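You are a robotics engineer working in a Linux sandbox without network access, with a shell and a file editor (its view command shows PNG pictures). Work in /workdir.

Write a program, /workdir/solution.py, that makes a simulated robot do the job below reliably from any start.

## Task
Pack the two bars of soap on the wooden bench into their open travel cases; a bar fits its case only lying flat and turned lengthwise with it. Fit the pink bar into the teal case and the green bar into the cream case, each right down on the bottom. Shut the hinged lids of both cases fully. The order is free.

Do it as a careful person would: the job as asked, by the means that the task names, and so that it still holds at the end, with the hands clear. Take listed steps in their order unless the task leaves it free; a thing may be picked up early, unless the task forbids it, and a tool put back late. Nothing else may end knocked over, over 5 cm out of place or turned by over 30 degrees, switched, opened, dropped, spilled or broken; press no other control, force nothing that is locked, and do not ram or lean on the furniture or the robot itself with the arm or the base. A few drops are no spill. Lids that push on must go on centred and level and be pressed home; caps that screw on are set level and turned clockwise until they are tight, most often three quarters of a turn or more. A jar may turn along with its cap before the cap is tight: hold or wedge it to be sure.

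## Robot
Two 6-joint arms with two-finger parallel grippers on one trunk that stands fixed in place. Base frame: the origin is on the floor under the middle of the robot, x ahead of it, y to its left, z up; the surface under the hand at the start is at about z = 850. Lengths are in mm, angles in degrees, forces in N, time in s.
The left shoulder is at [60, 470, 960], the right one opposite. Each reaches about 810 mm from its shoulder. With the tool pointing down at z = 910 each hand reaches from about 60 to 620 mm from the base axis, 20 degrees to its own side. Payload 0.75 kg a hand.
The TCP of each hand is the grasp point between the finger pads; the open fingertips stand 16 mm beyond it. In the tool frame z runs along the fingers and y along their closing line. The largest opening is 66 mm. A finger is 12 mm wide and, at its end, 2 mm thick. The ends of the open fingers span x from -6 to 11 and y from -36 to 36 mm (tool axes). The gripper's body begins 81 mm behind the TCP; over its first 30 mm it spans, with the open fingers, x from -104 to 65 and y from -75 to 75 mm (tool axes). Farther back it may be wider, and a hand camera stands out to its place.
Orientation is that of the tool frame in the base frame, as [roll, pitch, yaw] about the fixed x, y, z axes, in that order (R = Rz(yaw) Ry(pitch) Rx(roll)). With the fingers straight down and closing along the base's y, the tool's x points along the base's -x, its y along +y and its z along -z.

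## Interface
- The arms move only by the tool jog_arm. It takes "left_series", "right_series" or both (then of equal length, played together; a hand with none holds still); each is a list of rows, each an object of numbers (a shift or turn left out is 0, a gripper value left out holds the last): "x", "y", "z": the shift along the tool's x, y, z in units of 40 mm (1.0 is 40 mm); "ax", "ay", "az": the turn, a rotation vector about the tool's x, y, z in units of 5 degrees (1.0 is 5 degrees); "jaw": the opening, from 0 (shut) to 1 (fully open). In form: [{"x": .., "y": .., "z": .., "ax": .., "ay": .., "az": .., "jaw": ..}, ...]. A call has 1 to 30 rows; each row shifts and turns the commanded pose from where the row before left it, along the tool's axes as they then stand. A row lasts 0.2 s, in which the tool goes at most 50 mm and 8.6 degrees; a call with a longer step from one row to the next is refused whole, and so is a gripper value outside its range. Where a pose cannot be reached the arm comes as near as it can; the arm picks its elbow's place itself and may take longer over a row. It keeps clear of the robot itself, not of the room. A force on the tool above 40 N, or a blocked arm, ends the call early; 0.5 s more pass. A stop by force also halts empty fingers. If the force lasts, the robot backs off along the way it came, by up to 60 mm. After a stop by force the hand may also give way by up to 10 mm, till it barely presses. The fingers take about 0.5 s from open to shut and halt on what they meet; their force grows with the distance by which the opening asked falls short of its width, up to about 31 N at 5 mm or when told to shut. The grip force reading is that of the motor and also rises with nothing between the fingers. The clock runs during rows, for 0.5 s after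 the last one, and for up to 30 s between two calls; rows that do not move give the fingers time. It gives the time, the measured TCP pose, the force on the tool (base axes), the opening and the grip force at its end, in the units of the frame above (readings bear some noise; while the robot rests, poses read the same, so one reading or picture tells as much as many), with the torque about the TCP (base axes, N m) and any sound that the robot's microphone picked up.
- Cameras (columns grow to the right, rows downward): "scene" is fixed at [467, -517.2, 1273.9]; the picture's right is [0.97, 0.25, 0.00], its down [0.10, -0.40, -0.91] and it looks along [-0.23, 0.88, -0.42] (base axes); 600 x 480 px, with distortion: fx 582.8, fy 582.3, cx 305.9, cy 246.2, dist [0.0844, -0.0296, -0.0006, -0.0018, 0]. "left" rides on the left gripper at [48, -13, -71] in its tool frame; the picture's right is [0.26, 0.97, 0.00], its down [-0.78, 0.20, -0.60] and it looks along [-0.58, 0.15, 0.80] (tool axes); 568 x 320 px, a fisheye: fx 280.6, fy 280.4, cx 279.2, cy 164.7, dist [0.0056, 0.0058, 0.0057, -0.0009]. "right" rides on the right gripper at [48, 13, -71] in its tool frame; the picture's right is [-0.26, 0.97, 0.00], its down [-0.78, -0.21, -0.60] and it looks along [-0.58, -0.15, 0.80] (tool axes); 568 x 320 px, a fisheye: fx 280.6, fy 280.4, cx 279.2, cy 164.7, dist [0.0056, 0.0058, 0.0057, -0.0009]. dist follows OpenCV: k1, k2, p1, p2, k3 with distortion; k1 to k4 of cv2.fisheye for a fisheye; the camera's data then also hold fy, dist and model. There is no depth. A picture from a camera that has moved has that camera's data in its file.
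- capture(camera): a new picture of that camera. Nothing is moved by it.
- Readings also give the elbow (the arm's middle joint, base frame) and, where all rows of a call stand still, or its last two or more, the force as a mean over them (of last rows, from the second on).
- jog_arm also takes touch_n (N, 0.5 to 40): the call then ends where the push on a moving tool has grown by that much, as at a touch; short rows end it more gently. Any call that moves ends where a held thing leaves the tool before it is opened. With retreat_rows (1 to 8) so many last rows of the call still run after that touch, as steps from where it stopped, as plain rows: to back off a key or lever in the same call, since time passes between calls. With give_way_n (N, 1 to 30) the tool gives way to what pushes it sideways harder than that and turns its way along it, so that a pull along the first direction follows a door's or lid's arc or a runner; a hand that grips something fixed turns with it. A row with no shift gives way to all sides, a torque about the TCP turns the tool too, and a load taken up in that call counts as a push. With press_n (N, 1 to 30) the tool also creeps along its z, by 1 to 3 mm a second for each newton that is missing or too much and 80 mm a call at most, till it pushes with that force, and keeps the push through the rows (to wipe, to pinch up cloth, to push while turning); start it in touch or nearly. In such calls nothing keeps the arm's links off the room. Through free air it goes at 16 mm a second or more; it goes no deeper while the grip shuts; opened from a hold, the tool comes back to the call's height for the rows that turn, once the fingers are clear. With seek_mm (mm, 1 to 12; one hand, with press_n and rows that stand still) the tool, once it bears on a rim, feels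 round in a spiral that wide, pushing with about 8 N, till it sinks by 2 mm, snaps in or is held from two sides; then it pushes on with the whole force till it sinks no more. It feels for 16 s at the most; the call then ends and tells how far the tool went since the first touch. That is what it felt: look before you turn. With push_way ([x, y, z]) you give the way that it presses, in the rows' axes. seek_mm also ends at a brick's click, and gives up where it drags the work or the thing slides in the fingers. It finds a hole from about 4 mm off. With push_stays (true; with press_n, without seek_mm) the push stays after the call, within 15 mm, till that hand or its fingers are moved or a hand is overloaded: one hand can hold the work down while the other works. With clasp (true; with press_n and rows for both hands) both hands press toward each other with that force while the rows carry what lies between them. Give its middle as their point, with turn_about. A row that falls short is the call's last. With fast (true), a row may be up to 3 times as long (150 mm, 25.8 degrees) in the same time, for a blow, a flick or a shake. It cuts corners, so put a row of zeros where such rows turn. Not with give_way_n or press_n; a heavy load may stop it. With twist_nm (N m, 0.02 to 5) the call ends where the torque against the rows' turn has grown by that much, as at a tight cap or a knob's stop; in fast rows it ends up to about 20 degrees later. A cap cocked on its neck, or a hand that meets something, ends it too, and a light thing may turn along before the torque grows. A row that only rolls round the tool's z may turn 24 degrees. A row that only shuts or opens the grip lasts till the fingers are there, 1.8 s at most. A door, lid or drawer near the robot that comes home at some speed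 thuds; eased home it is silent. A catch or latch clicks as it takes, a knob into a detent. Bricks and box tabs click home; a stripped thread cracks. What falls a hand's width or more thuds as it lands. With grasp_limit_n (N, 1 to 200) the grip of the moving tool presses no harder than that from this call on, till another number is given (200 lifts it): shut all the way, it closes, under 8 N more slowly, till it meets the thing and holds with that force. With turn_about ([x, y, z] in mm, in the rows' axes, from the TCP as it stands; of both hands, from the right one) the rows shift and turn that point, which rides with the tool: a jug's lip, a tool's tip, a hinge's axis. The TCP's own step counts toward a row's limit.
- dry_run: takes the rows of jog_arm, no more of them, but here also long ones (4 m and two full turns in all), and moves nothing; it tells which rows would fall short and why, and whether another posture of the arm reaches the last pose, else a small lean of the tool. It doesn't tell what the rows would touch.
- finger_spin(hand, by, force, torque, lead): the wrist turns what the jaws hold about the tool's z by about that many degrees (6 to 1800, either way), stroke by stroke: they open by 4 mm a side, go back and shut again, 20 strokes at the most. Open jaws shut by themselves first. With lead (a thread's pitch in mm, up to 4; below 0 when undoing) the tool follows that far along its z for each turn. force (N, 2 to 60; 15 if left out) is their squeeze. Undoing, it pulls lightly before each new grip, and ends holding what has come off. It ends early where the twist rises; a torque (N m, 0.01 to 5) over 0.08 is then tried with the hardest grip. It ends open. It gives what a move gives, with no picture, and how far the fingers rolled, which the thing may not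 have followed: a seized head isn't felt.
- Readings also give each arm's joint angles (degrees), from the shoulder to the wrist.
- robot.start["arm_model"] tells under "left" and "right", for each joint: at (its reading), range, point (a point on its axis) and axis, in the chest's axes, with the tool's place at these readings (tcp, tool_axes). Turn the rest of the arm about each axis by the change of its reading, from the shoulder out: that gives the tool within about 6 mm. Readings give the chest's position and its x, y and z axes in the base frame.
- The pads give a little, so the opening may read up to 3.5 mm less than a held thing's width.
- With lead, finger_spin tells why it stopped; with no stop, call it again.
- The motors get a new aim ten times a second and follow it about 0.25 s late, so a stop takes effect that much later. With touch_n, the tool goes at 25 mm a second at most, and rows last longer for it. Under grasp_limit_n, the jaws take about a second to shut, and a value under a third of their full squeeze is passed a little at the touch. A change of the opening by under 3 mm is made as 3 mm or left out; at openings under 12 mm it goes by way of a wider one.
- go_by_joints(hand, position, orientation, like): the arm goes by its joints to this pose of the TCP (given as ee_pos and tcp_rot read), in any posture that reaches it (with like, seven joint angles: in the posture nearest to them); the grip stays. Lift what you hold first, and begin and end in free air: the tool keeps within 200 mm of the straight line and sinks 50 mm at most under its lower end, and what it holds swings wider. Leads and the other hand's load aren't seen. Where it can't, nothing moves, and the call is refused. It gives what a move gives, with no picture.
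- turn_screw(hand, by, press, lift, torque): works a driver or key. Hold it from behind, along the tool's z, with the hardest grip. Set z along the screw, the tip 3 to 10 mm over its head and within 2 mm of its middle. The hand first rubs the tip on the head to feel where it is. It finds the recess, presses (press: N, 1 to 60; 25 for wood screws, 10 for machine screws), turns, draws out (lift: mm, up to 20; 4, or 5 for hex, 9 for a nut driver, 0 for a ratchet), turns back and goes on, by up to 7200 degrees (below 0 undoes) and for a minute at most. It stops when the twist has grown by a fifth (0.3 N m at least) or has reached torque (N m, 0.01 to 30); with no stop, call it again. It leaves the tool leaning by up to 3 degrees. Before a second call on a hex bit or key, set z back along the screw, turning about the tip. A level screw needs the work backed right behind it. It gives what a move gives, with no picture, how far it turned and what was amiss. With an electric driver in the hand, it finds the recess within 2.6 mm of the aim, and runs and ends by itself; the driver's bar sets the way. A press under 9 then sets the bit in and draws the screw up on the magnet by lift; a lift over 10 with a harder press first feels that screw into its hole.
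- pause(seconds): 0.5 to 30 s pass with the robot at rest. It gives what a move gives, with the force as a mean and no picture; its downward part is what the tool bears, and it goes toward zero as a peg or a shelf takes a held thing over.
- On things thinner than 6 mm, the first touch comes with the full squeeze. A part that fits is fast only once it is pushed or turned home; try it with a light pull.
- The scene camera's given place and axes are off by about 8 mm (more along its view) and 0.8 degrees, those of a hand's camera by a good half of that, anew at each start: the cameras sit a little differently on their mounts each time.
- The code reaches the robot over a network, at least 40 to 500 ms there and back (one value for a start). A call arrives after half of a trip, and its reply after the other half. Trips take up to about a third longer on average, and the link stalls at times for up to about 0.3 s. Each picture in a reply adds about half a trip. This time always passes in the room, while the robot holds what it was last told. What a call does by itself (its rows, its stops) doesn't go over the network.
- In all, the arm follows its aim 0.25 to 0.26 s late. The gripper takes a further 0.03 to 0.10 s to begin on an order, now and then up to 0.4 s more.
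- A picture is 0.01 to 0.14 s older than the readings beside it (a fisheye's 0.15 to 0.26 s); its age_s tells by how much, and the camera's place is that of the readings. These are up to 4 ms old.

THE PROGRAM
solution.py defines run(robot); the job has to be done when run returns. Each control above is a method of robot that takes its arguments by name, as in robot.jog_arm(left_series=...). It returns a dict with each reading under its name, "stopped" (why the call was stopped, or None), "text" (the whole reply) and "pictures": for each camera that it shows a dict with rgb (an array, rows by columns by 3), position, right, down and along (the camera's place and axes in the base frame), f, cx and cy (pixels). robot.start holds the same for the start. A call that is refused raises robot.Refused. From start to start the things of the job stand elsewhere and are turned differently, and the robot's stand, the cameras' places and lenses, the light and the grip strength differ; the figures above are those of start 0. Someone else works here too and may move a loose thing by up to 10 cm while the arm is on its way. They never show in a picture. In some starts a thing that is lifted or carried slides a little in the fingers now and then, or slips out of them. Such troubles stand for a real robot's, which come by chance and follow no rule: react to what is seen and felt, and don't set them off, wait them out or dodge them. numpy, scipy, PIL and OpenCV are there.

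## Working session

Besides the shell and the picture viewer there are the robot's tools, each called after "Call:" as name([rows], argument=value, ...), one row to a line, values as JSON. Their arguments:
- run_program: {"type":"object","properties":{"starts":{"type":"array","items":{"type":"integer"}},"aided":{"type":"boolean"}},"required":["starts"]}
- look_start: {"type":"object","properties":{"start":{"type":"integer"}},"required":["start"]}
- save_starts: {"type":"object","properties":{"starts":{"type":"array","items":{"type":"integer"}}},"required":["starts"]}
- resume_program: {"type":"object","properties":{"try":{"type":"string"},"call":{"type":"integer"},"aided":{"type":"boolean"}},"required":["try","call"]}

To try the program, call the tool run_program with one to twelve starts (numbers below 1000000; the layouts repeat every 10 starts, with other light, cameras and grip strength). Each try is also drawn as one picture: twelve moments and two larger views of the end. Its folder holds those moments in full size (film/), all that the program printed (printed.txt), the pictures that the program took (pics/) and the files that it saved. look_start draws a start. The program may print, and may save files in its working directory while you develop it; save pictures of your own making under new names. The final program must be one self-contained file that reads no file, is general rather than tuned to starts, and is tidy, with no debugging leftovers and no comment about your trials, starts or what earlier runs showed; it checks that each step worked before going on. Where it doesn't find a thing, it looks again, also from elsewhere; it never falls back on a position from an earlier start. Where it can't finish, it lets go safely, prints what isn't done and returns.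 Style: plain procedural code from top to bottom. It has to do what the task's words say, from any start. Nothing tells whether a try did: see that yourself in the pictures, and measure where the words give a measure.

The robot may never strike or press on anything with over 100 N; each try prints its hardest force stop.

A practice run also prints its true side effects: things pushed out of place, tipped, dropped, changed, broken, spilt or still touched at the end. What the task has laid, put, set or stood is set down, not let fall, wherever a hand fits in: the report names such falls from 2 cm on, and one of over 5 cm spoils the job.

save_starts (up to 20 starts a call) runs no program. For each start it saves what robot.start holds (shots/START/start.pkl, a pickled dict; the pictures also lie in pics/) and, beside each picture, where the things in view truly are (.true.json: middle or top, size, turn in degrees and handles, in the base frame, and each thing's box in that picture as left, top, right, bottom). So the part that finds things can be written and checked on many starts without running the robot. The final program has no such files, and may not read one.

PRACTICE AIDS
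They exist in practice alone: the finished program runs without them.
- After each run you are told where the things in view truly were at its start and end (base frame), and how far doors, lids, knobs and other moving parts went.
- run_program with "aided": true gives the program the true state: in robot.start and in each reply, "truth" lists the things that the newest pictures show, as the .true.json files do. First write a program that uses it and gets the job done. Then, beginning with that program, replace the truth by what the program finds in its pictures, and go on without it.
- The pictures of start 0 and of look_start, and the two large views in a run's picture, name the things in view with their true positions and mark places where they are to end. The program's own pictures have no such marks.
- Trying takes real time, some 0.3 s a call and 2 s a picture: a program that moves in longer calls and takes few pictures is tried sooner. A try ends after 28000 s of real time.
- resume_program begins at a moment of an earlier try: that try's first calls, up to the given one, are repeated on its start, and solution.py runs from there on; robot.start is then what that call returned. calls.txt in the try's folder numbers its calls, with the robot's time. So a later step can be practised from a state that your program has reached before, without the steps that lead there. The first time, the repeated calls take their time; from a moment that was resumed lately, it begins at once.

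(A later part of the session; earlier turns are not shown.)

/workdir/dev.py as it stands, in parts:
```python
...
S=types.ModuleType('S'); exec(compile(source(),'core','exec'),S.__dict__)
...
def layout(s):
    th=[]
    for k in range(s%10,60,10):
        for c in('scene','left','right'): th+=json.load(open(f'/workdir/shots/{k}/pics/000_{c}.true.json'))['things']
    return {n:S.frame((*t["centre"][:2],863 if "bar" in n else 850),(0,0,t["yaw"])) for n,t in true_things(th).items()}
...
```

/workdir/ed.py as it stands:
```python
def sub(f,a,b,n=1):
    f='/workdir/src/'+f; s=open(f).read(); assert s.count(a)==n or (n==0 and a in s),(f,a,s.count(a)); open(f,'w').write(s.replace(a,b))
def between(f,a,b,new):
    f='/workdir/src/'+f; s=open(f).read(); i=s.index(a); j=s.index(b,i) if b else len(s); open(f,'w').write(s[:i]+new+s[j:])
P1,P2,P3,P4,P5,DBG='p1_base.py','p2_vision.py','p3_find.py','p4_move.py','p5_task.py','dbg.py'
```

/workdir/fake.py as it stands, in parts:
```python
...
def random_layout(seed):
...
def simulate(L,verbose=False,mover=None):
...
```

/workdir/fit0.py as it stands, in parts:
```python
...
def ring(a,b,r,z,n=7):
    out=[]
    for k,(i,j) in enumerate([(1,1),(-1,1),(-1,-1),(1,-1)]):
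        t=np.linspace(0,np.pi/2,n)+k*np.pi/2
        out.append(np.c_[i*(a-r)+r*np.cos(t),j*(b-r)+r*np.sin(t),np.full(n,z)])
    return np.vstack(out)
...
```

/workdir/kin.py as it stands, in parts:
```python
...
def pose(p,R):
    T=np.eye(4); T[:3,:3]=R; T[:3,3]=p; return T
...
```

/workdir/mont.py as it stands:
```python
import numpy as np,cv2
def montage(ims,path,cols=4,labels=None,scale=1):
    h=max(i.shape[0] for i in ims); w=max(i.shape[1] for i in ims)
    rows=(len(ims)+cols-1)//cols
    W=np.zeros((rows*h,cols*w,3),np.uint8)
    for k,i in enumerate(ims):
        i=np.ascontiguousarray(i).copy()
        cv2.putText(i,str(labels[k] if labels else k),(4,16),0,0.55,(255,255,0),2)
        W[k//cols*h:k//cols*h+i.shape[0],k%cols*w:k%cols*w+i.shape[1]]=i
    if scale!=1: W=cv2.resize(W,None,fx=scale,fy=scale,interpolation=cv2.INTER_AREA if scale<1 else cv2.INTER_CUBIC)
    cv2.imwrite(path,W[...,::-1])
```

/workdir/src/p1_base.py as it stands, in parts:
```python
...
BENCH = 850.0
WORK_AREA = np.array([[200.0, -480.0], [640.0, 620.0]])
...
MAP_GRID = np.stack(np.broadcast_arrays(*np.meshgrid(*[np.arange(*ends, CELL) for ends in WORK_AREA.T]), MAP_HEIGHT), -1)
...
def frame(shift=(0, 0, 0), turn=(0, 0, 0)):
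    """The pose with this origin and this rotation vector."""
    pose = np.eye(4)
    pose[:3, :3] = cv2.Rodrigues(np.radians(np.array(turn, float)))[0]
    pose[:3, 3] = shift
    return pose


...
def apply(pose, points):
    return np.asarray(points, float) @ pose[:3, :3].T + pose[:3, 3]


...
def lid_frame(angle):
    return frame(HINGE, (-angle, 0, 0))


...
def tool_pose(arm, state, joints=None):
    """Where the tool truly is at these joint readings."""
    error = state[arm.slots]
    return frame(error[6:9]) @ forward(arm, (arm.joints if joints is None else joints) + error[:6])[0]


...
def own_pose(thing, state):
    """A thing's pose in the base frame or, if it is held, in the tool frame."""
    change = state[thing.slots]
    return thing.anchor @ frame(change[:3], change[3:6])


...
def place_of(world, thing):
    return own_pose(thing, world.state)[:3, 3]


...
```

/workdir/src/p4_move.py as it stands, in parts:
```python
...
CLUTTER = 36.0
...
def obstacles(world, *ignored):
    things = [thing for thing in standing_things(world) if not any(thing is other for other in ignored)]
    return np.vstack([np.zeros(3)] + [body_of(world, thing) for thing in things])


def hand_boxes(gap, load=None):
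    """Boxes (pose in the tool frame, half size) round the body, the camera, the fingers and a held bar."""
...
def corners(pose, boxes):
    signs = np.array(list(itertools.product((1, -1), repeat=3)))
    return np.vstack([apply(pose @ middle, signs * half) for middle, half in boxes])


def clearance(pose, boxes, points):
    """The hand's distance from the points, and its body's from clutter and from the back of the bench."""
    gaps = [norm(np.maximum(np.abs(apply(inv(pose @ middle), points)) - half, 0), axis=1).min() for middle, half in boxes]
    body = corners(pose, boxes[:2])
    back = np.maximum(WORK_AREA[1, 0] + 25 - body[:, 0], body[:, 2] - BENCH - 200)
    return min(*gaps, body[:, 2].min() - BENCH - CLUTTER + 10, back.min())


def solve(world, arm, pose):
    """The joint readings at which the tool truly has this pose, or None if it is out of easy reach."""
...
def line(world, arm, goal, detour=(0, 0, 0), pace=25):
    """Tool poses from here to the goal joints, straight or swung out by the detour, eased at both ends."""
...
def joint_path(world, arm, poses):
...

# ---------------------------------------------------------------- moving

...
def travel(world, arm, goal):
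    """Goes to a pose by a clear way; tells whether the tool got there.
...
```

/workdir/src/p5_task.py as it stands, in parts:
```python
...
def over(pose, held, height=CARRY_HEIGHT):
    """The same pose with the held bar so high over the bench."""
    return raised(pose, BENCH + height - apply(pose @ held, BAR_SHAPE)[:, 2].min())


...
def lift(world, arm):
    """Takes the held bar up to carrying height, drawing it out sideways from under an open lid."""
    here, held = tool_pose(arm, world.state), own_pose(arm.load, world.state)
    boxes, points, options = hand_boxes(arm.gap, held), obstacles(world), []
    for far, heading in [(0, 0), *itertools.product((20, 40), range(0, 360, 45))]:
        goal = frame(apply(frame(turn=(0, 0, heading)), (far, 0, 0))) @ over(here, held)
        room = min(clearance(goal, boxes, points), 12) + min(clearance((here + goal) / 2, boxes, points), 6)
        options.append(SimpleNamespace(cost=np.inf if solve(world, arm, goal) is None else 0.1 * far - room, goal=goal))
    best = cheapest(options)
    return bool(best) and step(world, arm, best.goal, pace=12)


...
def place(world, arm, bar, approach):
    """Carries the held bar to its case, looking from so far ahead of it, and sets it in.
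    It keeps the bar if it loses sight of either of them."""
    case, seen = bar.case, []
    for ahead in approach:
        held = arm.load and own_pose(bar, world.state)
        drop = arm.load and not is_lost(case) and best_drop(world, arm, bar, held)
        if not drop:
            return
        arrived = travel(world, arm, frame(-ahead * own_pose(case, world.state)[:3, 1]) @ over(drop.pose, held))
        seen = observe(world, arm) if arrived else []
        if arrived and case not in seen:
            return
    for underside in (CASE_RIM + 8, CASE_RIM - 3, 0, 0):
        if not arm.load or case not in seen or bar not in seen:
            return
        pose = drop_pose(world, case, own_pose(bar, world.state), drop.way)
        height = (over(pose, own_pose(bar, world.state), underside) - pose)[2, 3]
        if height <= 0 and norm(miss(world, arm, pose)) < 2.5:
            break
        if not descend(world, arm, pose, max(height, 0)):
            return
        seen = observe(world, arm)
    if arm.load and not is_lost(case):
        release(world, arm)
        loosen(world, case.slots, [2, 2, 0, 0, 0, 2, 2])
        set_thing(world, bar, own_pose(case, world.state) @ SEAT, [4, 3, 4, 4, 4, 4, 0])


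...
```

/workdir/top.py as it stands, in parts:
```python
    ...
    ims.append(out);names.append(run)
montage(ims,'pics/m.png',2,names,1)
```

```bash
cd /workdir && cat fake.py dev.py src/dbg.py ed.py tr.sh
```

```text
"""Kinematic stand-in for the robot: checks planning (reach, routes, views) on random layouts."""
from dev import *
import itertools
from numpy.linalg import inv,norm
start=pickle.load(open('/workdir/shots/0/start.pkl','rb'))
def body(n,T,lid=125.3):
    w=world_of(start); t=w.things[n]; S.set_thing(w,t,T,np.zeros(7),lid*t.is_case); return S.body_of(w,t)
def random_layout(seed):
    r=np.random.default_rng(seed)
    while 1:
        dx,dy=r.choice([-40,0,0,50]),r.choice([0,-50,-100])
        P={'green bar':(r.uniform(280,400)+dx,r.uniform(-200,0)+dy),'pink bar':(r.uniform(280,415)+dx,r.uniform(250,460)+dy),
           'cream case':(r.uniform(360,500)+dx,r.uniform(-60,130)+dy),'teal case':(r.uniform(360,500)+dx,r.uniform(110,270)+dy)}
        L={n:S.frame((*p,863 if 'bar' in n else 850),(0,0,r.uniform(-180,180))) for n,p in P.items()}
        B={n:body(n,T)[:,:2] for n,T in L.items()}
        from scipy.spatial import cKDTree
        if all(cKDTree(B[a]).query(B[b])[0].min()>18 for a,b in itertools.combinations(B,2)) and norm((L['teal case']-L['cream case'])[:2,3])>130: return L
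def simulate(L,verbose=False,mover=None):
    T={n:p.copy() for n,p in L.items()}; lid={n:125.3*('case' in n) for n in T}; log=[]; st=dict(held=None,calls=0,top=0,close=99,front=999)
    W=[None]; saved={k:getattr(S,k) for k in('make_world','drive','set_gap','observe','calibrate_camera','run_stroke','transfer','nudge','lay_down','shut','route')}
    def make_world(robot):
        W[0]=saved['make_world'](robot); W[0].bare[:]=(S.MAP_GRID[...,0]>240)&(S.MAP_GRID[...,0]<510); return W[0]
    def drive(w,arm,path,learn=True):
        st['calls']+=1
        for q in path:
            arm.joints=q
            if st['held']:
                n,h=st['held']; T[n]=S.tool_pose(arm,w.state)@h; st['top']=max(st['top'],S.apply(T[n],S.BAR_SHAPE)[:,2].min()-850); st['front']=min(st['front'],T[n][0,3])
        return True
    def set_gap(w,arm,gap):
        if gap==0 and arm.load: arm.gap=arm.load_width-1; st['held']=(arm.load.name,inv(S.tool_pose(arm,w.state))@T[arm.load.name]); return
        arm.gap=gap
        if st['held']:
            n=st['held'][0]; st['held']=None; c=dict(S.PAIRS)[n]
            T[n]=T[c]@S.SEAT if norm((T[c]-T[n])[:2,3])<6 else S.frame((*T[n][:2,3],863),(0,0,S.yaw_of(T[n])))
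    def observe(w,arm):
        st['calls']+=1; v=S.make_view(arm,start['pictures'][arm.hand]); seen=[]
        for t in w.things.values():
            if t.holder is arm: seen.append(t); continue
            if t.anchor is None and not S.is_lost(t): continue
            a,old=t.anchor,w.state[t.slots].copy()
            S.set_thing(w,t,T[t.name],np.zeros(7),lid[t.name])
            e=S.match_edges(v,t,w.state,S.hidden_from(w,v,t),2); moved=a is None or norm((a@S.frame(old[:3])-T[t.name])[:3,3])>20
            if (e.in_view>.6 if moved else len(e.offsets)>=40):
                seen.append(t)
                if not moved: t.anchor=a; d=inv(a)@T[t.name]; w.state[t.slots[:6]]=np.r_[d[:3,3],S.turn_of(d)]
            else: t.anchor=a; w.state[t.slots]=old
        return seen
    def run_stroke(w,plan):
        ok=saved['run_stroke'](w,plan); args=plan.stroke.args
        if ok and args[1].is_case: lid[args[1].name]=args[2]; plan.arm.heard='click'
        if not ok: log.append('strokefail')
        return ok
    def noting(name):
        def f(w,*a):
            log.append(name[:5]); return saved[name](w,*a)
        return f
    def route(w,arm,goal):
        r=saved['route'](w,arm,goal)
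        if r is None and arm.load: log.append('noroute' if S.solve(w,arm,goal) is not None else 'nosolve')
        return r
    S.make_world,S.drive,S.set_gap,S.observe,S.run_stroke,S.route=make_world,drive,set_gap,observe,run_stroke,route
    S.calibrate_camera=lambda *a:None
    for n in('transfer','nudge','lay_down','shut'): setattr(S,n,noting(n))
    import io,contextlib; buf=io.StringIO(); t=time.process_time()
    try:
        with contextlib.redirect_stdout(buf): S.run(types.SimpleNamespace(start=start))
    finally:
        for k,v in saved.items(): setattr(S,k,v)
    return buf.getvalue(),log,st,time.process_time()-t,W[0]
def one(seed):
    L=layout(seed) if seed<10 else random_layout(seed)
    out,log,st,t,w=simulate(L)
    plain=log==['trans','shut','shut']*2
    s=' '.join('%s*%d'%(k,len(list(g))) for k,g in itertools.groupby(log))[:150]
    return seed,not out,plain,st['top'],'%d %s top %.0f front %.0f cpu %.0f %s %s'%(seed,'ok' if not out else 'FAIL '+out.replace('\n',' ').replace('Not done: the ',''),st['top'],st['front'],t,'' if plain else s,'' if plain and st['top']<52 else ' '.join('%s%d,%d,%d'%(n[0],*T[:2,3],S.yaw_of(T)) for n,T in L.items()))
if __name__=='__main__':
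    from multiprocessing import Pool
    a,b=map(int,sys.argv[1:3]); R=[]
    for r in Pool(2).imap(one,range(a,b)):
        R.append(r)
        if not r[2] or r[3]>52 or not r[1]: print(r[4],flush=True)
    print('ok',sum(r[1] for r in R),'plain',sum(r[2] for r in R),'high',sum(r[3]>52 for r in R),'of',len(R))
import sys,types,pickle,json,glob,os,time,copy
import numpy as np,cv2
from mont import montage
np.set_printoptions(suppress=True,linewidth=200,precision=2)
def source(): return ''.join(open(f).read() for f in sorted(glob.glob('/workdir/src/p*.py')))
S=types.ModuleType('S'); exec(compile(source(),'core','exec'),S.__dict__)
def world_of(start):
    return S.make_world(types.SimpleNamespace(start=start))
def true_things(things):
    seen={(t['name'],tuple(t['centre'])):t for t in things if 'centre' in t}.values()
    bars=sorted([t for t in seen if t['name']=='soap bar'],key=lambda t:t['centre'][1])
    cases=sorted([t for t in seen if t['name']=='soap case'],key=lambda t:t['centre'][1])
    return dict(zip(('green bar','pink bar','cream case','teal case'),bars+cases))
def layout(s):
    th=[]
    for k in range(s%10,60,10):
        for c in('scene','left','right'): th+=json.load(open(f'/workdir/shots/{k}/pics/000_{c}.true.json'))['things']
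    return {n:S.frame((*t["centre"][:2],863 if "bar" in n else 850),(0,0,t["yaw"])) for n,t in true_things(th).items()}
def draw(w,view,things=None,state=None,scale=2,edges=False,gamma=1):
    state=w.state if state is None else state
    im=cv2.resize((255*(view.picture['rgb']/255.)**gamma).astype(np.uint8),None,fx=scale,fy=scale,interpolation=cv2.INTER_CUBIC)
    for t in things or [w.fingers]+[t for t in w.things.values() if t.anchor is not None and t.holder in(None,view.arm)]:
        if edges:
            e=S.match_edges(view,t,state,S.hidden_from(w,view,t),3)
            for p,n,o in zip(e.pixels,e.normals,e.offsets):
                c=(255,0,0) if not abs(o)<1.2 else (0,0,255)
                q=p+n*(o if np.isfinite(o) else 0); cv2.circle(im,tuple(np.int32((q+.5)*scale).tolist()),1,c,-1)
        else:
            for _,px,_ in S.outlines(view,t,state):
                for p in px: cv2.circle(im,tuple(np.int32((p+.5)*scale).tolist()),1,(255,0,0),-1)
    return im
class Done(BaseException): pass
class Replay:
    "plays a log back call by call"
    class Refused(Exception): pass
    def __init__(s,path,upto=10**9):
        s.log=pickle.load(open(path,'rb')); s.start=s.log[0][2]; s.i=0; s.upto=upto
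    def __getattr__(s,n):
        def f(**k):
            s.i+=1
            if s.i>=len(s.log) or s.i>s.upto or s.log[s.i][0]!=n: raise Done()
            return s.log[s.i][2]
        return f
def replay(run,upto=10**9):
    box=[]; mk=S.make_world
    S.make_world=lambda r:(box.append(mk(r)),box[0])[1]
    try: S.run(Replay(f'/workdir/runs/{run}/log.pkl',upto))
    except Done: pass
    except Exception as e: print('exc',repr(e))
    S.make_world=mk
    return box[0]
def true_world(s,L=None):
    w=world_of(pickle.load(open(f'/workdir/shots/{s}/start.pkl','rb')))
    for n,T in (L or layout(s)).items(): S.set_thing(w,w.things[n],T,np.zeros(7),125.3*w.things[n].is_case)
    return w
_cache={}
def snap(run,i):
    "world before observation i of a run, and its view"
    if run not in _cache: _cache[run]=[pickle.load(open(f'/workdir/runs/{run}/{n}.pkl','rb')) for n in('log','snaps')]
    log,snaps=_cache[run]; call,hand,b=snaps[i]; w=pickle.loads(b)
    arm=[a for a in w.arms if a.hand==hand][0]
    return w,S.make_view(arm,log[call][2]['pictures'][hand])
def nsnaps(run): snap(run,0); return len(_cache[run][1])


# ======== development wrapper
import pickle as _pk, time as _tm, traceback as _tb
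_LOG=[]; _W=[None]; _DEPTH=[0]; _N=[0,0]; _OBS=[]
np.set_printoptions(suppress=True,linewidth=220,precision=1)
def _p(*a): print(' '*_DEPTH[0]+' '.join(str(x) for x in a))
def _s(v):
    if callable(v): return 'f'
    if isinstance(v,SimpleNamespace): return getattr(v,'name',None) or getattr(v,'hand',None) or ('' if hasattr(v,'robot') else str({k:_s(x) for k,x in vars(v).items()}))
    if isinstance(v,np.ndarray): return str(v[:3,3])+'y%.0f'%yaw_of(v) if v.shape==(4,4) else str(v)
    if isinstance(v,(list,tuple)): return '['+','.join(_s(x) for x in v)+']' if len(v)<7 else '[..]'
    return '%.1f'%v if isinstance(v,float) else str(v)
_pick=pick
def pick(world,bar,plan):
    _p('pick',plan.arm.hand,bar.name,_s(plan.grip),'pitch',plan.pitch,'gap %.0f'%plan.gap,'drop',bool(plan.drop)); _DEPTH[0]+=1; r=_pick(world,bar,plan); _DEPTH[0]-=1; _p('= pick',r); return r
def _wrap(name,quiet=False):
    if name not in globals(): return
    f=globals()[name]
    def g(*a,**k):
        if not quiet: _p(name,*[_s(x) for x in a[1:]],*['%s=%s'%(n,_s(x)) for n,x in k.items()]); _DEPTH[0]+=1
        r=f(*a,**k)
        if not quiet: _DEPTH[0]-=1; _p('=',name,_s(r))
        elif name in('step','travel'): _p(name,_s(a[2]),'->',r,'miss',miss(a[0],a[1],a[2]),'F',np.array(_LOG[-1][2].get(a[1].hand+'_force',[0])),'#%d'%_N[0])
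        else: _p(name,*[_s(x) for x in a[1:]],'->',_s(r),'gap',a[1].gap if hasattr(a[1],'gap') else '')
        return r
    globals()[name]=g
for _n in 'transfer lift place shut locate lay_down release nudge look_over begin_stroke'.split(): _wrap(_n)
for _n in 'step travel set_gap anchor_aim'.split(): _wrap(_n,True)
_is_seated=is_seated
_track,_search,_observe,_make_world,_run,_make_view=track,search,observe,make_world,run,make_view
_V=[None]
def make_view(arm,picture): _V[0]=_make_view(arm,picture); return _V[0]
def track(world,view,thing):
    r=_track(world,view,thing)
    if r.in_view>.1: _OBS.append('%s %.2f/%.2f/%.1f%s'%(thing.name[:5],r.in_view,r.support,r.surprise,'' if convincing(thing,r) else '!'))
    return r
def search(world,view,thing,*a):
    r=_search(world,view,thing,*a); _OBS.append('FOUND %s %s %s'%(thing.name[:5],_s(own_pose(thing,world.state)),np.degrees(np.arcsin(own_pose(thing,world.state)[2,1::-1]))) if r else 'no '+thing.name[:5]); return r
def is_seated(world,bar):
    r=_is_seated(world,bar)
    if bar.anchor is not None and bar.case.anchor is not None and bar.handled:
        q=inv(own_pose(bar.case,world.state))@own_pose(bar,world.state); _p('SEATED',r,q[:3,3],np.degrees(np.arcsin([q[2,1],q[2,0],q[1,0]])))
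    return r
def _snap(w):
    r=w.robot; w.robot=None; b=_pk.dumps(w); w.robot=r; return b
_SNAPS=[]
def observe(world,arm):
    _SNAPS.append((_N[0]+1,arm.hand,_snap(world)))
    _OBS.clear(); r=_observe(world,arm)
    held=''
    if arm.load: h=own_pose(arm.load,world.state); held='held %s %s gap %.1f'%(h[:3,3]-FINGERTIP,np.degrees([np.arcsin(h[2,1]),np.arcsin(h[2,0]),np.arcsin(h[1,0])]),arm.gap)
    lids=' '.join('lid%.1f'%lid_angle(t,world.state) for t in r if t.is_case)
    tr=''; T=_LOG[-1][2].get('truth')
    if T:
        T=T['things'] if isinstance(T,dict) else T
        if arm.load and arm.load.case.anchor is not None:
            b=apply(tool_pose(arm,world.state)@own_pose(arm.load,world.state),(0,0,0)); C=own_pose(arm.load.case,world.state)
            near=lambda n,p:min([t for t in T if t['name']==n and 'centre' in t],key=lambda t:norm(np.array(t['centre'])-p),default=None)
            tb,tc=near('soap bar',b),near('soap case',C[:3,3])
            if tb and tc:
                CT=frame((*tc['centre'][:2],850),(0,0,tc['yaw']))
                if norm(apply(inv(C),b))<60: tr='REL est %s true %s dyaw %d'%(apply(inv(C),b),apply(inv(CT),tb['centre']),(tb['yaw']-tc['yaw']+90)%180-90)
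        elif any(t.handled and not t.is_case and t.holder is None for t in r):
            for t in r:
                if t.handled and not t.is_case and t.holder is None:
                    P=own_pose(t,world.state); b=P[:3,3]; tb=min([x for x in T if x['name']=='soap bar' and 'centre' in x],key=lambda x:norm(np.array(x['centre'])-b),default={})
                    tr+='BAR %s y%.0f %s true %s y%s '%(b,yaw_of(P),np.degrees(np.arcsin(P[2,1::-1])),tb.get('centre'),tb.get('yaw'))
        else: tr='TRUE '+' '.join('%s y%d'%(t['centre'],t['yaw']) if t['name']=='soap case' else 'lid%s'%t.get('now') for t in T if t['name'].startswith('soap case') and 'centre' in t)
    _p('obs%d #%d'%(_N[1],_N[0]),' | '.join(_OBS),held,lids,tr)
    v=_V[0]; im=cv2.resize(v.picture['rgb'],None,fx=1.5,fy=1.5,interpolation=cv2.INTER_CUBIC)
    for t in world.things.values():
        if t.anchor is not None and t.holder in(None,arm):
            for _,px,_ in outlines(v,t,world.state):
                for q in px[::2]: cv2.circle(im,tuple(np.int32(np.clip((q+.5)*1.5,-99,9999)).tolist()),1,(0,0,255) if t in r else (255,0,0),-1)
    cv2.imwrite('o%03d.jpg'%_N[1],im[...,::-1]); _N[1]+=1
    return r
def make_world(robot): _W[0]=_make_world(robot); return _W[0]
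class _Robot:
    def __init__(s,r): s._r=r; s.start=r.start; s.Refused=r.Refused
    def __getattr__(s,n):
        def f(**k):
            try: r=getattr(s._r,n)(**k)
            except s.Refused as e: _p('REFUSED',n,e); _LOG.append((n,k,{'refused':str(e)})); raise
            _N[0]+=1; _LOG.append((n,k,r))
            if r.get('stopped'): _p('STOPPED #%d'%_N[0],r['stopped'])
            for key in r:
                if 'sound' in key or 'heard' in key: _p('SOUND #%d'%_N[0],r[key])
            return r
        return f
def run(robot):
    _LOG.clear(); _SNAPS.clear(); _N[:]=[0,0]; _DEPTH[0]=0; _LOG.append(('start',{},robot.start))
    import sys,io
    out=sys.stdout; sys.stdout=open('trace.txt','w'); t=_tm.process_time()
    try: _run(_Robot(robot))
    except Exception: _p('CRASH',_tb.format_exc())
    w=_W[0]
    for th in w.things.values():
        if th.anchor is not None: _p('END',th.name,_s(own_pose(th,w.state)),'%.1f'%lid_angle(th,w.state))
    for a in w.arms: _p('END',a.hand,w.state[a.slots])
    _p('cpu %.0f calls %d clock %s'%(_tm.process_time()-t,_N[0],[l[2].get('clock') for l in _LOG if 'clock' in l[2]][-1]))
    sys.stdout.close(); sys.stdout=out
    for l in open('trace.txt'):
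        if any(k in l for k in('CRASH','Error','Not done','Done','STOPPED','cpu')): print(l.strip())
    _pk.dump(_LOG,open('log.pkl','wb')); _pk.dump(_SNAPS,open('snaps.pkl','wb'))
_FAULT='@FAULT@'
_place=place; _HIT={}
def place(world,arm,bar,approach):
    key=(id(world),bar.name)
    if _FAULT and key not in _HIT and arm.load:
        _HIT[key]=1
        rng=np.random.default_rng(int(world.robot.start['pictures']['left']['rgb'].sum())+len(bar.name))
        case=bar.case; held=own_pose(bar,world.state); drop=best_drop(world,arm,bar,held); C=own_pose(case,world.state)
        if _FAULT=='move':
            a=rng.uniform(0,6.28); case.anchor=frame(rng.uniform(30,95)*np.array([np.cos(a),np.sin(a),0]))@case.anchor@frame(turn=(0,0,rng.uniform(-15,15)))
            _p('FAULT move',_s(C),'->',_s(own_pose(case,world.state)))
        if _FAULT in('drop','side') and drop:
            for _ in range(40):
                d=np.array([rng.uniform(-8,8),-rng.uniform(5,55),0]) if rng.random()<.65 else np.array([rng.choice([-1,1])*rng.uniform(8,70),-rng.uniform(0,20),0])
                turn=(0,0,rng.normal(0,10))
                if _FAULT=='side': d=np.array([rng.uniform(-60,60),-rng.uniform(100,130),0]); turn=(rng.choice([-1,1])*rng.uniform(38,45),0,rng.uniform(-90,90))
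                goal=over(C@frame(d,turn)@inv(C)@drop.pose,held,55 if _FAULT=='side' else 45)
                if solve(world,arm,goal) is not None and clearance(goal,hand_boxes(60),obstacles(world))>3 and travel(world,arm,goal): break
            _p('FAULT drop',d,turn); observe(world,arm)
            jog(world,arm,[{'jaw':62/66},{}]); jog(world,arm,[{'z':-.6},{'jaw':0},{}]); arm.aim=None
    return _place(world,arm,bar,approach)
def sub(f,a,b,n=1):
    f='/workdir/src/'+f; s=open(f).read(); assert s.count(a)==n or (n==0 and a in s),(f,a,s.count(a)); open(f,'w').write(s.replace(a,b))
def between(f,a,b,new):
    f='/workdir/src/'+f; s=open(f).read(); i=s.index(a); j=s.index(b,i) if b else len(s); open(f,'w').write(s[:i]+new+s[j:])
P1,P2,P3,P4,P5,DBG='p1_base.py','p2_vision.py','p3_find.py','p4_move.py','p5_task.py','dbg.py'
#!/bin/bash
# condensed trace: tr.sh RUN from to
grep -v -e "^ *locate" -e "= locate True" -e "= look_over" -e "anchor_aim" -e "= lift" -e "= release" -e "set_gap .* 66.0" runs/$1/trace.txt | grep -v -E "^ *(travel|step).*-> True" | sed -E 's/ +/ /g; s/TRUE.*//; s/ F \[.*\]//; s/\. /. /g; s/\[ /[/g' | cut -c1-${4:-210} | sed -n "${2:-1},${3:-9999}p"
```

```bash
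cd /workdir && ls runs | tr '\n' ' ' | cut -c1-3000; echo; ls runs/$(ls runs | tail -1); cat e4.py | head -60; cp -r src src_v4
```

```text
002_start0 003_start0 004_start2 004_start6 007_start2 008_start2 009_start2 010_start0 010_start1 010_start2 011_start0 011_start1 011_start2 012_start11 012_start3 012_start4 012_start5 012_start6 012_start7 012_start8 012_start9 013_start12 013_start13 013_start14 013_start15 013_start16 013_start17 013_start18 013_start19 013_start20 013_start21 013_start22 013_start23 014_start15 014_start25 014_start26 014_start27 014_start28 014_start29 015_start30 015_start31 015_start32 015_start33 015_start34 015_start35 016_start30 016_start32 016_start33 016_start34 016_start35 016_start36 017_start32 017_start35 017_start37 017_start38 017_start39 017_start40 replay 

from ed import *
between(P5,'def best_grip(','def drop_pose(','''def best_grip(world, arm, bar, lying, pitch):
    """The best way to hold a bar that lies at this pose, or None. Where its middle is hemmed in, it is
    taken nearer to an end, then less deep, and then with the fingers so close that they just brush a case."""
    points, face = obstacles(world, bar), top_face(lying)
    width = 2 * np.abs(face[:3, 1]) @ BAR_HALF
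    for (spare, brush), depth, far in itertools.product(((16, 0), (6, 16)), (GRIP_DEPTH, 9), (0, 15, 27)):
        grips = [frame((shift, 0, 0), (0, 0, turn)) @ grip_pose(pitch, depth) for shift in {far, -far} for turn in (0, 180)]
        ways = [[lying @ face @ raised(grip, height) for height in (0, 20, CARRY_HEIGHT)] for grip in grips]
        costs = [strain(world, arm, poses, hand_boxes(width + spare - brush), points) for poses in ways]
        if np.isfinite(min(costs)):
            return SimpleNamespace(cost=min(costs) + 2 * far + 10 * (GRIP_DEPTH - depth + brush),
                                   grip=face @ grips[np.argmin(costs)], width=width, gap=width + spare)
    return None


''')
between(P5,'def best_plan(','def lift(','''def relays(world):
    """Plans that only take a bar up, so as to lay it down elsewhere."""
    return [SimpleNamespace(cost=0.6 * pitch, arm=arm, pitch=pitch, drop=None) for arm in world.arms for pitch in range(0, 60, 10)]


def best_plan(world, bar, lying, plans):
    """The best of these plans for a bar that lies at this pose, with its grip, or None."""
    grips = [(plan, best_grip(world, plan.arm, bar, lying, plan.pitch)) for plan in plans]
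    return cheapest(SimpleNamespace(**{**vars(plan), **vars(grip), "cost": plan.cost + grip.cost}) for plan, grip in grips if grip)


''')
sub(P5,'''def pick(world, arm, bar, grip):
    """Takes a bar up to carrying height; tells whether it is seen in the hand there."""
    anchor = bar.anchor
''','''def pick(world, bar, plan):
    """Takes a bar up to carrying height; tells whether it is seen in the hand there."""
    arm, grip, anchor = plan.arm, plan.grip, bar.anchor
''')
sub(P5,'''    up = (lying @ top_face(lying))[:3, 2]
''','''    up = (lying @ top_face(lying))[:3, 2]
    set_gap(world, arm, plan.gap)
''')
sub(P5,"bar, 2 * np.abs(grip[:3, 1]) @ BAR_HALF, True","bar, plan.width, True")
sub(P5,"pick(world, arm, bar, plan.grip)","pick(world, bar, plan)")
sub(P5,'''    relays = [SimpleNamespace(cost=0.6 * pitch, arm=arm, pitch=pitch, drop=None) for arm in world.arms for pitch in range(0, 55, 5)]
''','')
sub(P5,"best_plan(world, bar, lying, relays)","best_plan(world, bar, lying, relays(world))")
between(P5,'def nudge(','    plan = cheapest(filter','''def nudge(world, bar):
    """Pushes a bar that lies too close to a case along its length, to where it can be gripped."""
    lying = own_pose(bar, world.state)
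    along = unit(lying[:3, 0] * [1, 1, 0])
    ways = [way for way in (along, -along) if bareness(world, lying[:3, 3] + 70 * way, 40) > 0.6
            and best_plan(world, bar, frame(55 * way) @ lying, relays(world))]
''')
sub(P5,"min(arm.load_width + 16, FULL_GAP)","arm.load_width + 16")
sub(P4,'{"jaw": gap / FULL_GAP}','{"jaw": min(gap / FULL_GAP, 1.0)}')
sub(DBG,"def _wrap(name","""_pick=pick
def pick(world,bar,plan):
    _p('pick',plan.arm.hand,bar.name,_s(plan.grip),'pitch',plan.pitch,'gap %.0f'%plan.gap,'drop',bool(plan.drop)); _DEPTH[0]+=1; r=_pick(world,bar,plan); _DEPTH[0]-=1; _p('= pick',r); return r
def _wrap(name""")
sub(DBG,"'transfer pick lift","'transfer lift")
```

```bash
cd /workdir && cat > fk2.py <<'EOF'
"top views of the carry paths in the kinematic stand-in"
from fake import *
def draw_case(seed):
    L=layout(seed) if seed<10 else random_layout(seed)
    paths=[]; route0=S.route
    def route(w,arm,goal):
        r=route0(w,arm,goal)
        if arm.load:
            h=S.own_pose(arm.load,w.state)
            paths.append((arm.load.name,goal@h,None if r is None else [S.tool_pose(arm,w.state,q)@h for q in [arm.joints]+r],S.solve(w,arm,goal) is not None))
        return r
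    S.route=route
    try: out,log,st,t,w=simulate(L)
    finally: S.route=route0
    im=np.full((420,900,3),255,np.uint8)
    px=lambda p:np.int32(np.c_[520-np.atleast_2d(p)[:,1],620-np.atleast_2d(p)[:,0]])
    for n,T in L.items():
        if 'case' in n:
            for part,c in((S.apply(T,S.CASE_SHAPE),(200,200,200)),(S.apply(T@S.lid_frame(125),np.vstack([S.LID_SHAPE,S.TAB_SHAPE])),(90,90,90))): cv2.fillConvexPoly(im,cv2.convexHull(px(part)),c)
        else: cv2.fillConvexPoly(im,cv2.convexHull(px(S.apply(T,S.BAR_SHAPE))),(255,190,220) if 'pink' in n else (170,240,170))
    for n,g,P,ok in paths:
        if P is None: cv2.polylines(im,[cv2.convexHull(px(S.apply(g,S.BAR_SHAPE)))],True,(255,160,0) if ok else (160,0,255),2); continue
        for T in P:
            z=S.apply(T,S.BAR_SHAPE)[:,2].min()-850
            cv2.polylines(im,[cv2.convexHull(px(S.apply(T,S.BAR_SHAPE)))],True,(255,0,0) if z>52 else (0,0,255),1)
    cv2.putText(im,'%d top %.0f cpu %.0f'%(seed,st['top'],t),(10,30),0,1,(0,0,0),2)
    return im
if __name__=='__main__':
    from multiprocessing import Pool
    ims=Pool(2).map(draw_case,list(map(int,sys.argv[1:])))
    while len(ims)%2: ims.append(ims[0]*0)
    cv2.imwrite('pics/m.png',cv2.resize(np.vstack([np.hstack(ims[i:i+2]) for i in range(0,len(ims),2)])[...,::-1],None,fx=.75,fy=.75,interpolation=cv2.INTER_AREA))
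EOF
time python3 fk2.py 0 1 2 3 4 5 6 7 8 9
```

```text
real	0m35.184s
user	1m1.321s
sys	0m0.355s
```

View /workdir/pics/m.png

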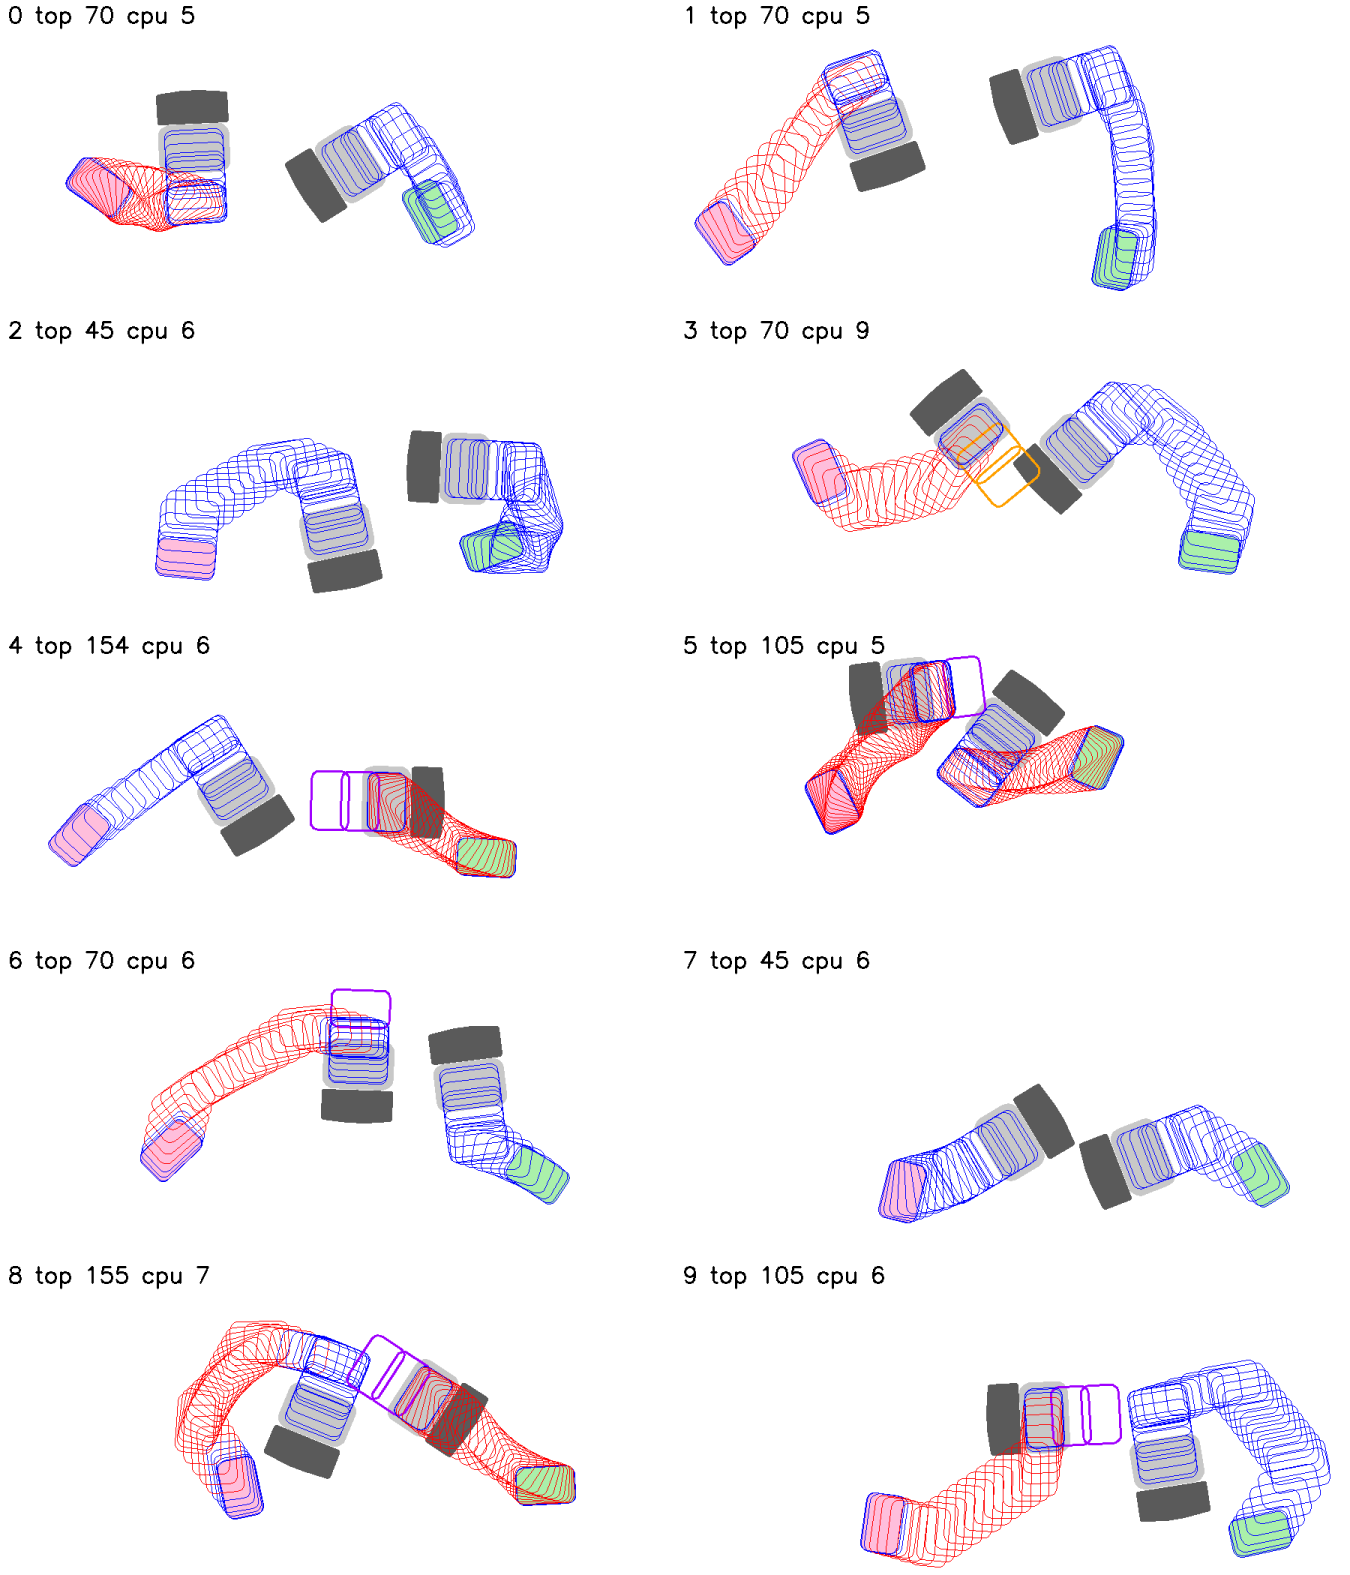

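```bash
cd /workdir && cat > a14.py <<'EOF'
from dev import *
ims=[]
for run in '013_start12 013_start13 013_start14 013_start15 013_start16 013_start17 013_start18 013_start19 013_start20 013_start21 013_start22 013_start23'.split():
    snaps=pickle.load(open(f'runs/{run}/snaps.pkl','rb'))
    for call,hand,b in snaps:
        w=pickle.loads(b)
        if any(a.load for a in w.arms): break
    im=np.uint8(w.bare.T[::-1,::-1]*200); im=cv2.cvtColor(im,cv2.COLOR_GRAY2RGB)
    for t in w.things.values():
        if t.anchor is not None and t.holder is None:
            p=(S.place_of(w,t)[:2]-S.WORK_AREA[0])/3; cv2.circle(im,(int(im.shape[1]-1-p[1]),int(im.shape[0]-1-p[0])),4,(255,0,0),-1)
    cv2.putText(im,run[-2:],(5,15),0,.5,(255,255,0)); im[-1]=im[:,-1]=(0,0,255); ims.append(im)
cv2.imwrite('pics/m.png',np.vstack([np.hstack(ims[i:i+3]) for i in range(0,12,3)])[...,::-1])
EOF
python3 a14.py
```

```text
(no output)
```

View /workdir/pics/m.png

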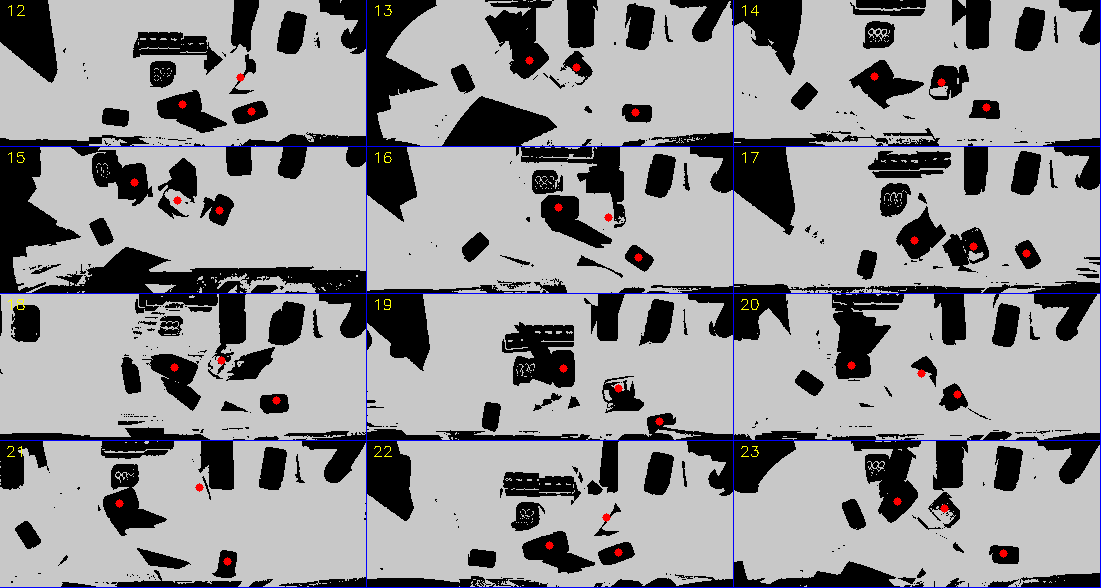

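```bash
cd /workdir && cat > e5.py <<'EOF'
from ed import *
between(P4,'def route(','# ---------------------------------------------------------------- moving','''def ring(distances, spacing):
    """Level shifts: none, and then these distances in all directions."""
    headings = np.radians(range(0, 360, spacing))
    return [np.zeros(3)] + [far * np.array([np.cos(heading), np.sin(heading), 0]) for far in distances for heading in headings]


def front_edge(world):
    """The x at which the bench's wood begins."""
    wood = world.bare.mean(0)
    return MAP_GRID[0, np.argmax(wood >= 0.85 * wood.max()), 0]


def route(world, arm, goal):
    """The joint path to a pose with the least detour that keeps clear of everything, or None.
    In case it slips, a held bar goes round things rather than over them, and keeps off the bench's edge."""
    joints = solve(world, arm, goal)
    if joints is None:
        return None
    here = tool_pose(arm, world.state)
    boxes, points = hand_boxes(arm.gap, arm.load and own_pose(arm.load, world.state)), obstacles(world)
    floor = min(BENCH + CLUTTER + 5, *[corners(pose, boxes)[:, 2].min() - 4 for pose in (here, goal)])
    points = points[(points[:, 2] > floor - 8) | (points[:, 2] == 0)]
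    front = min(here[0, 3] - 10, goal[0, 3] - 10, front_edge(world) + 60) if arm.load else -np.inf
    tightest = min(clearance(pose, boxes, points) for pose in (here, goal))
    ways = sorted(itertools.product(ring((45, 90, 135), 45), (0, 25, 60, 110), (20, 10)),
                  key=lambda way: norm(way[0]) + (12 if arm.load else 2) * way[1] - 12 * way[2])
    for aside, up, margin in ways:
        poses = line(world, arm, joints, aside + [0, 0, up], pace=25 if arm.load else 35)
        ends = [min(norm((pose - end)[:3, 3]) for end in (here, goal)) for pose in poses]
        if all(pose[0, 3] > front and corners(pose, boxes)[:, 2].min() > floor for pose in poses) and all(
                clearance(pose, boxes, points) >= min(margin, 0.8 * tightest + 0.1 * near) for pose, near in zip(poses, ends)):
            path = joint_path(world, arm, poses)
            if path:
                return path
    return None


''')
sub(P5,'''    for far, heading in [(0, 0), *itertools.product((20, 40), range(0, 360, 45))]:
        goal = frame(apply(frame(turn=(0, 0, heading)), (far, 0, 0))) @ over(here, held)
''','''    for aside in ring((20, 40), 45):
        goal = frame(aside) @ over(here, held)
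''')
sub(P5,"else 0.1 * far - room","else 0.1 * norm(aside) - room")
sub(P5,'''        arrived = travel(world, arm, frame(-ahead * own_pose(case, world.state)[:3, 1]) @ over(drop.pose, held))
''','''        goal = frame(-ahead * own_pose(case, world.state)[:3, 1]) @ over(drop.pose, held)
        clear = not ahead or clearance(goal, hand_boxes(arm.gap, held), obstacles(world, case)) > 10
        arrived = clear and travel(world, arm, goal)
''')
EOF
python3 e5.py && time python3 fk2.py 0 1 2 3 4 5 6 7 8 9
```

```text
real	0m36.532s
user	0m57.376s
sys	0m0.365s
```

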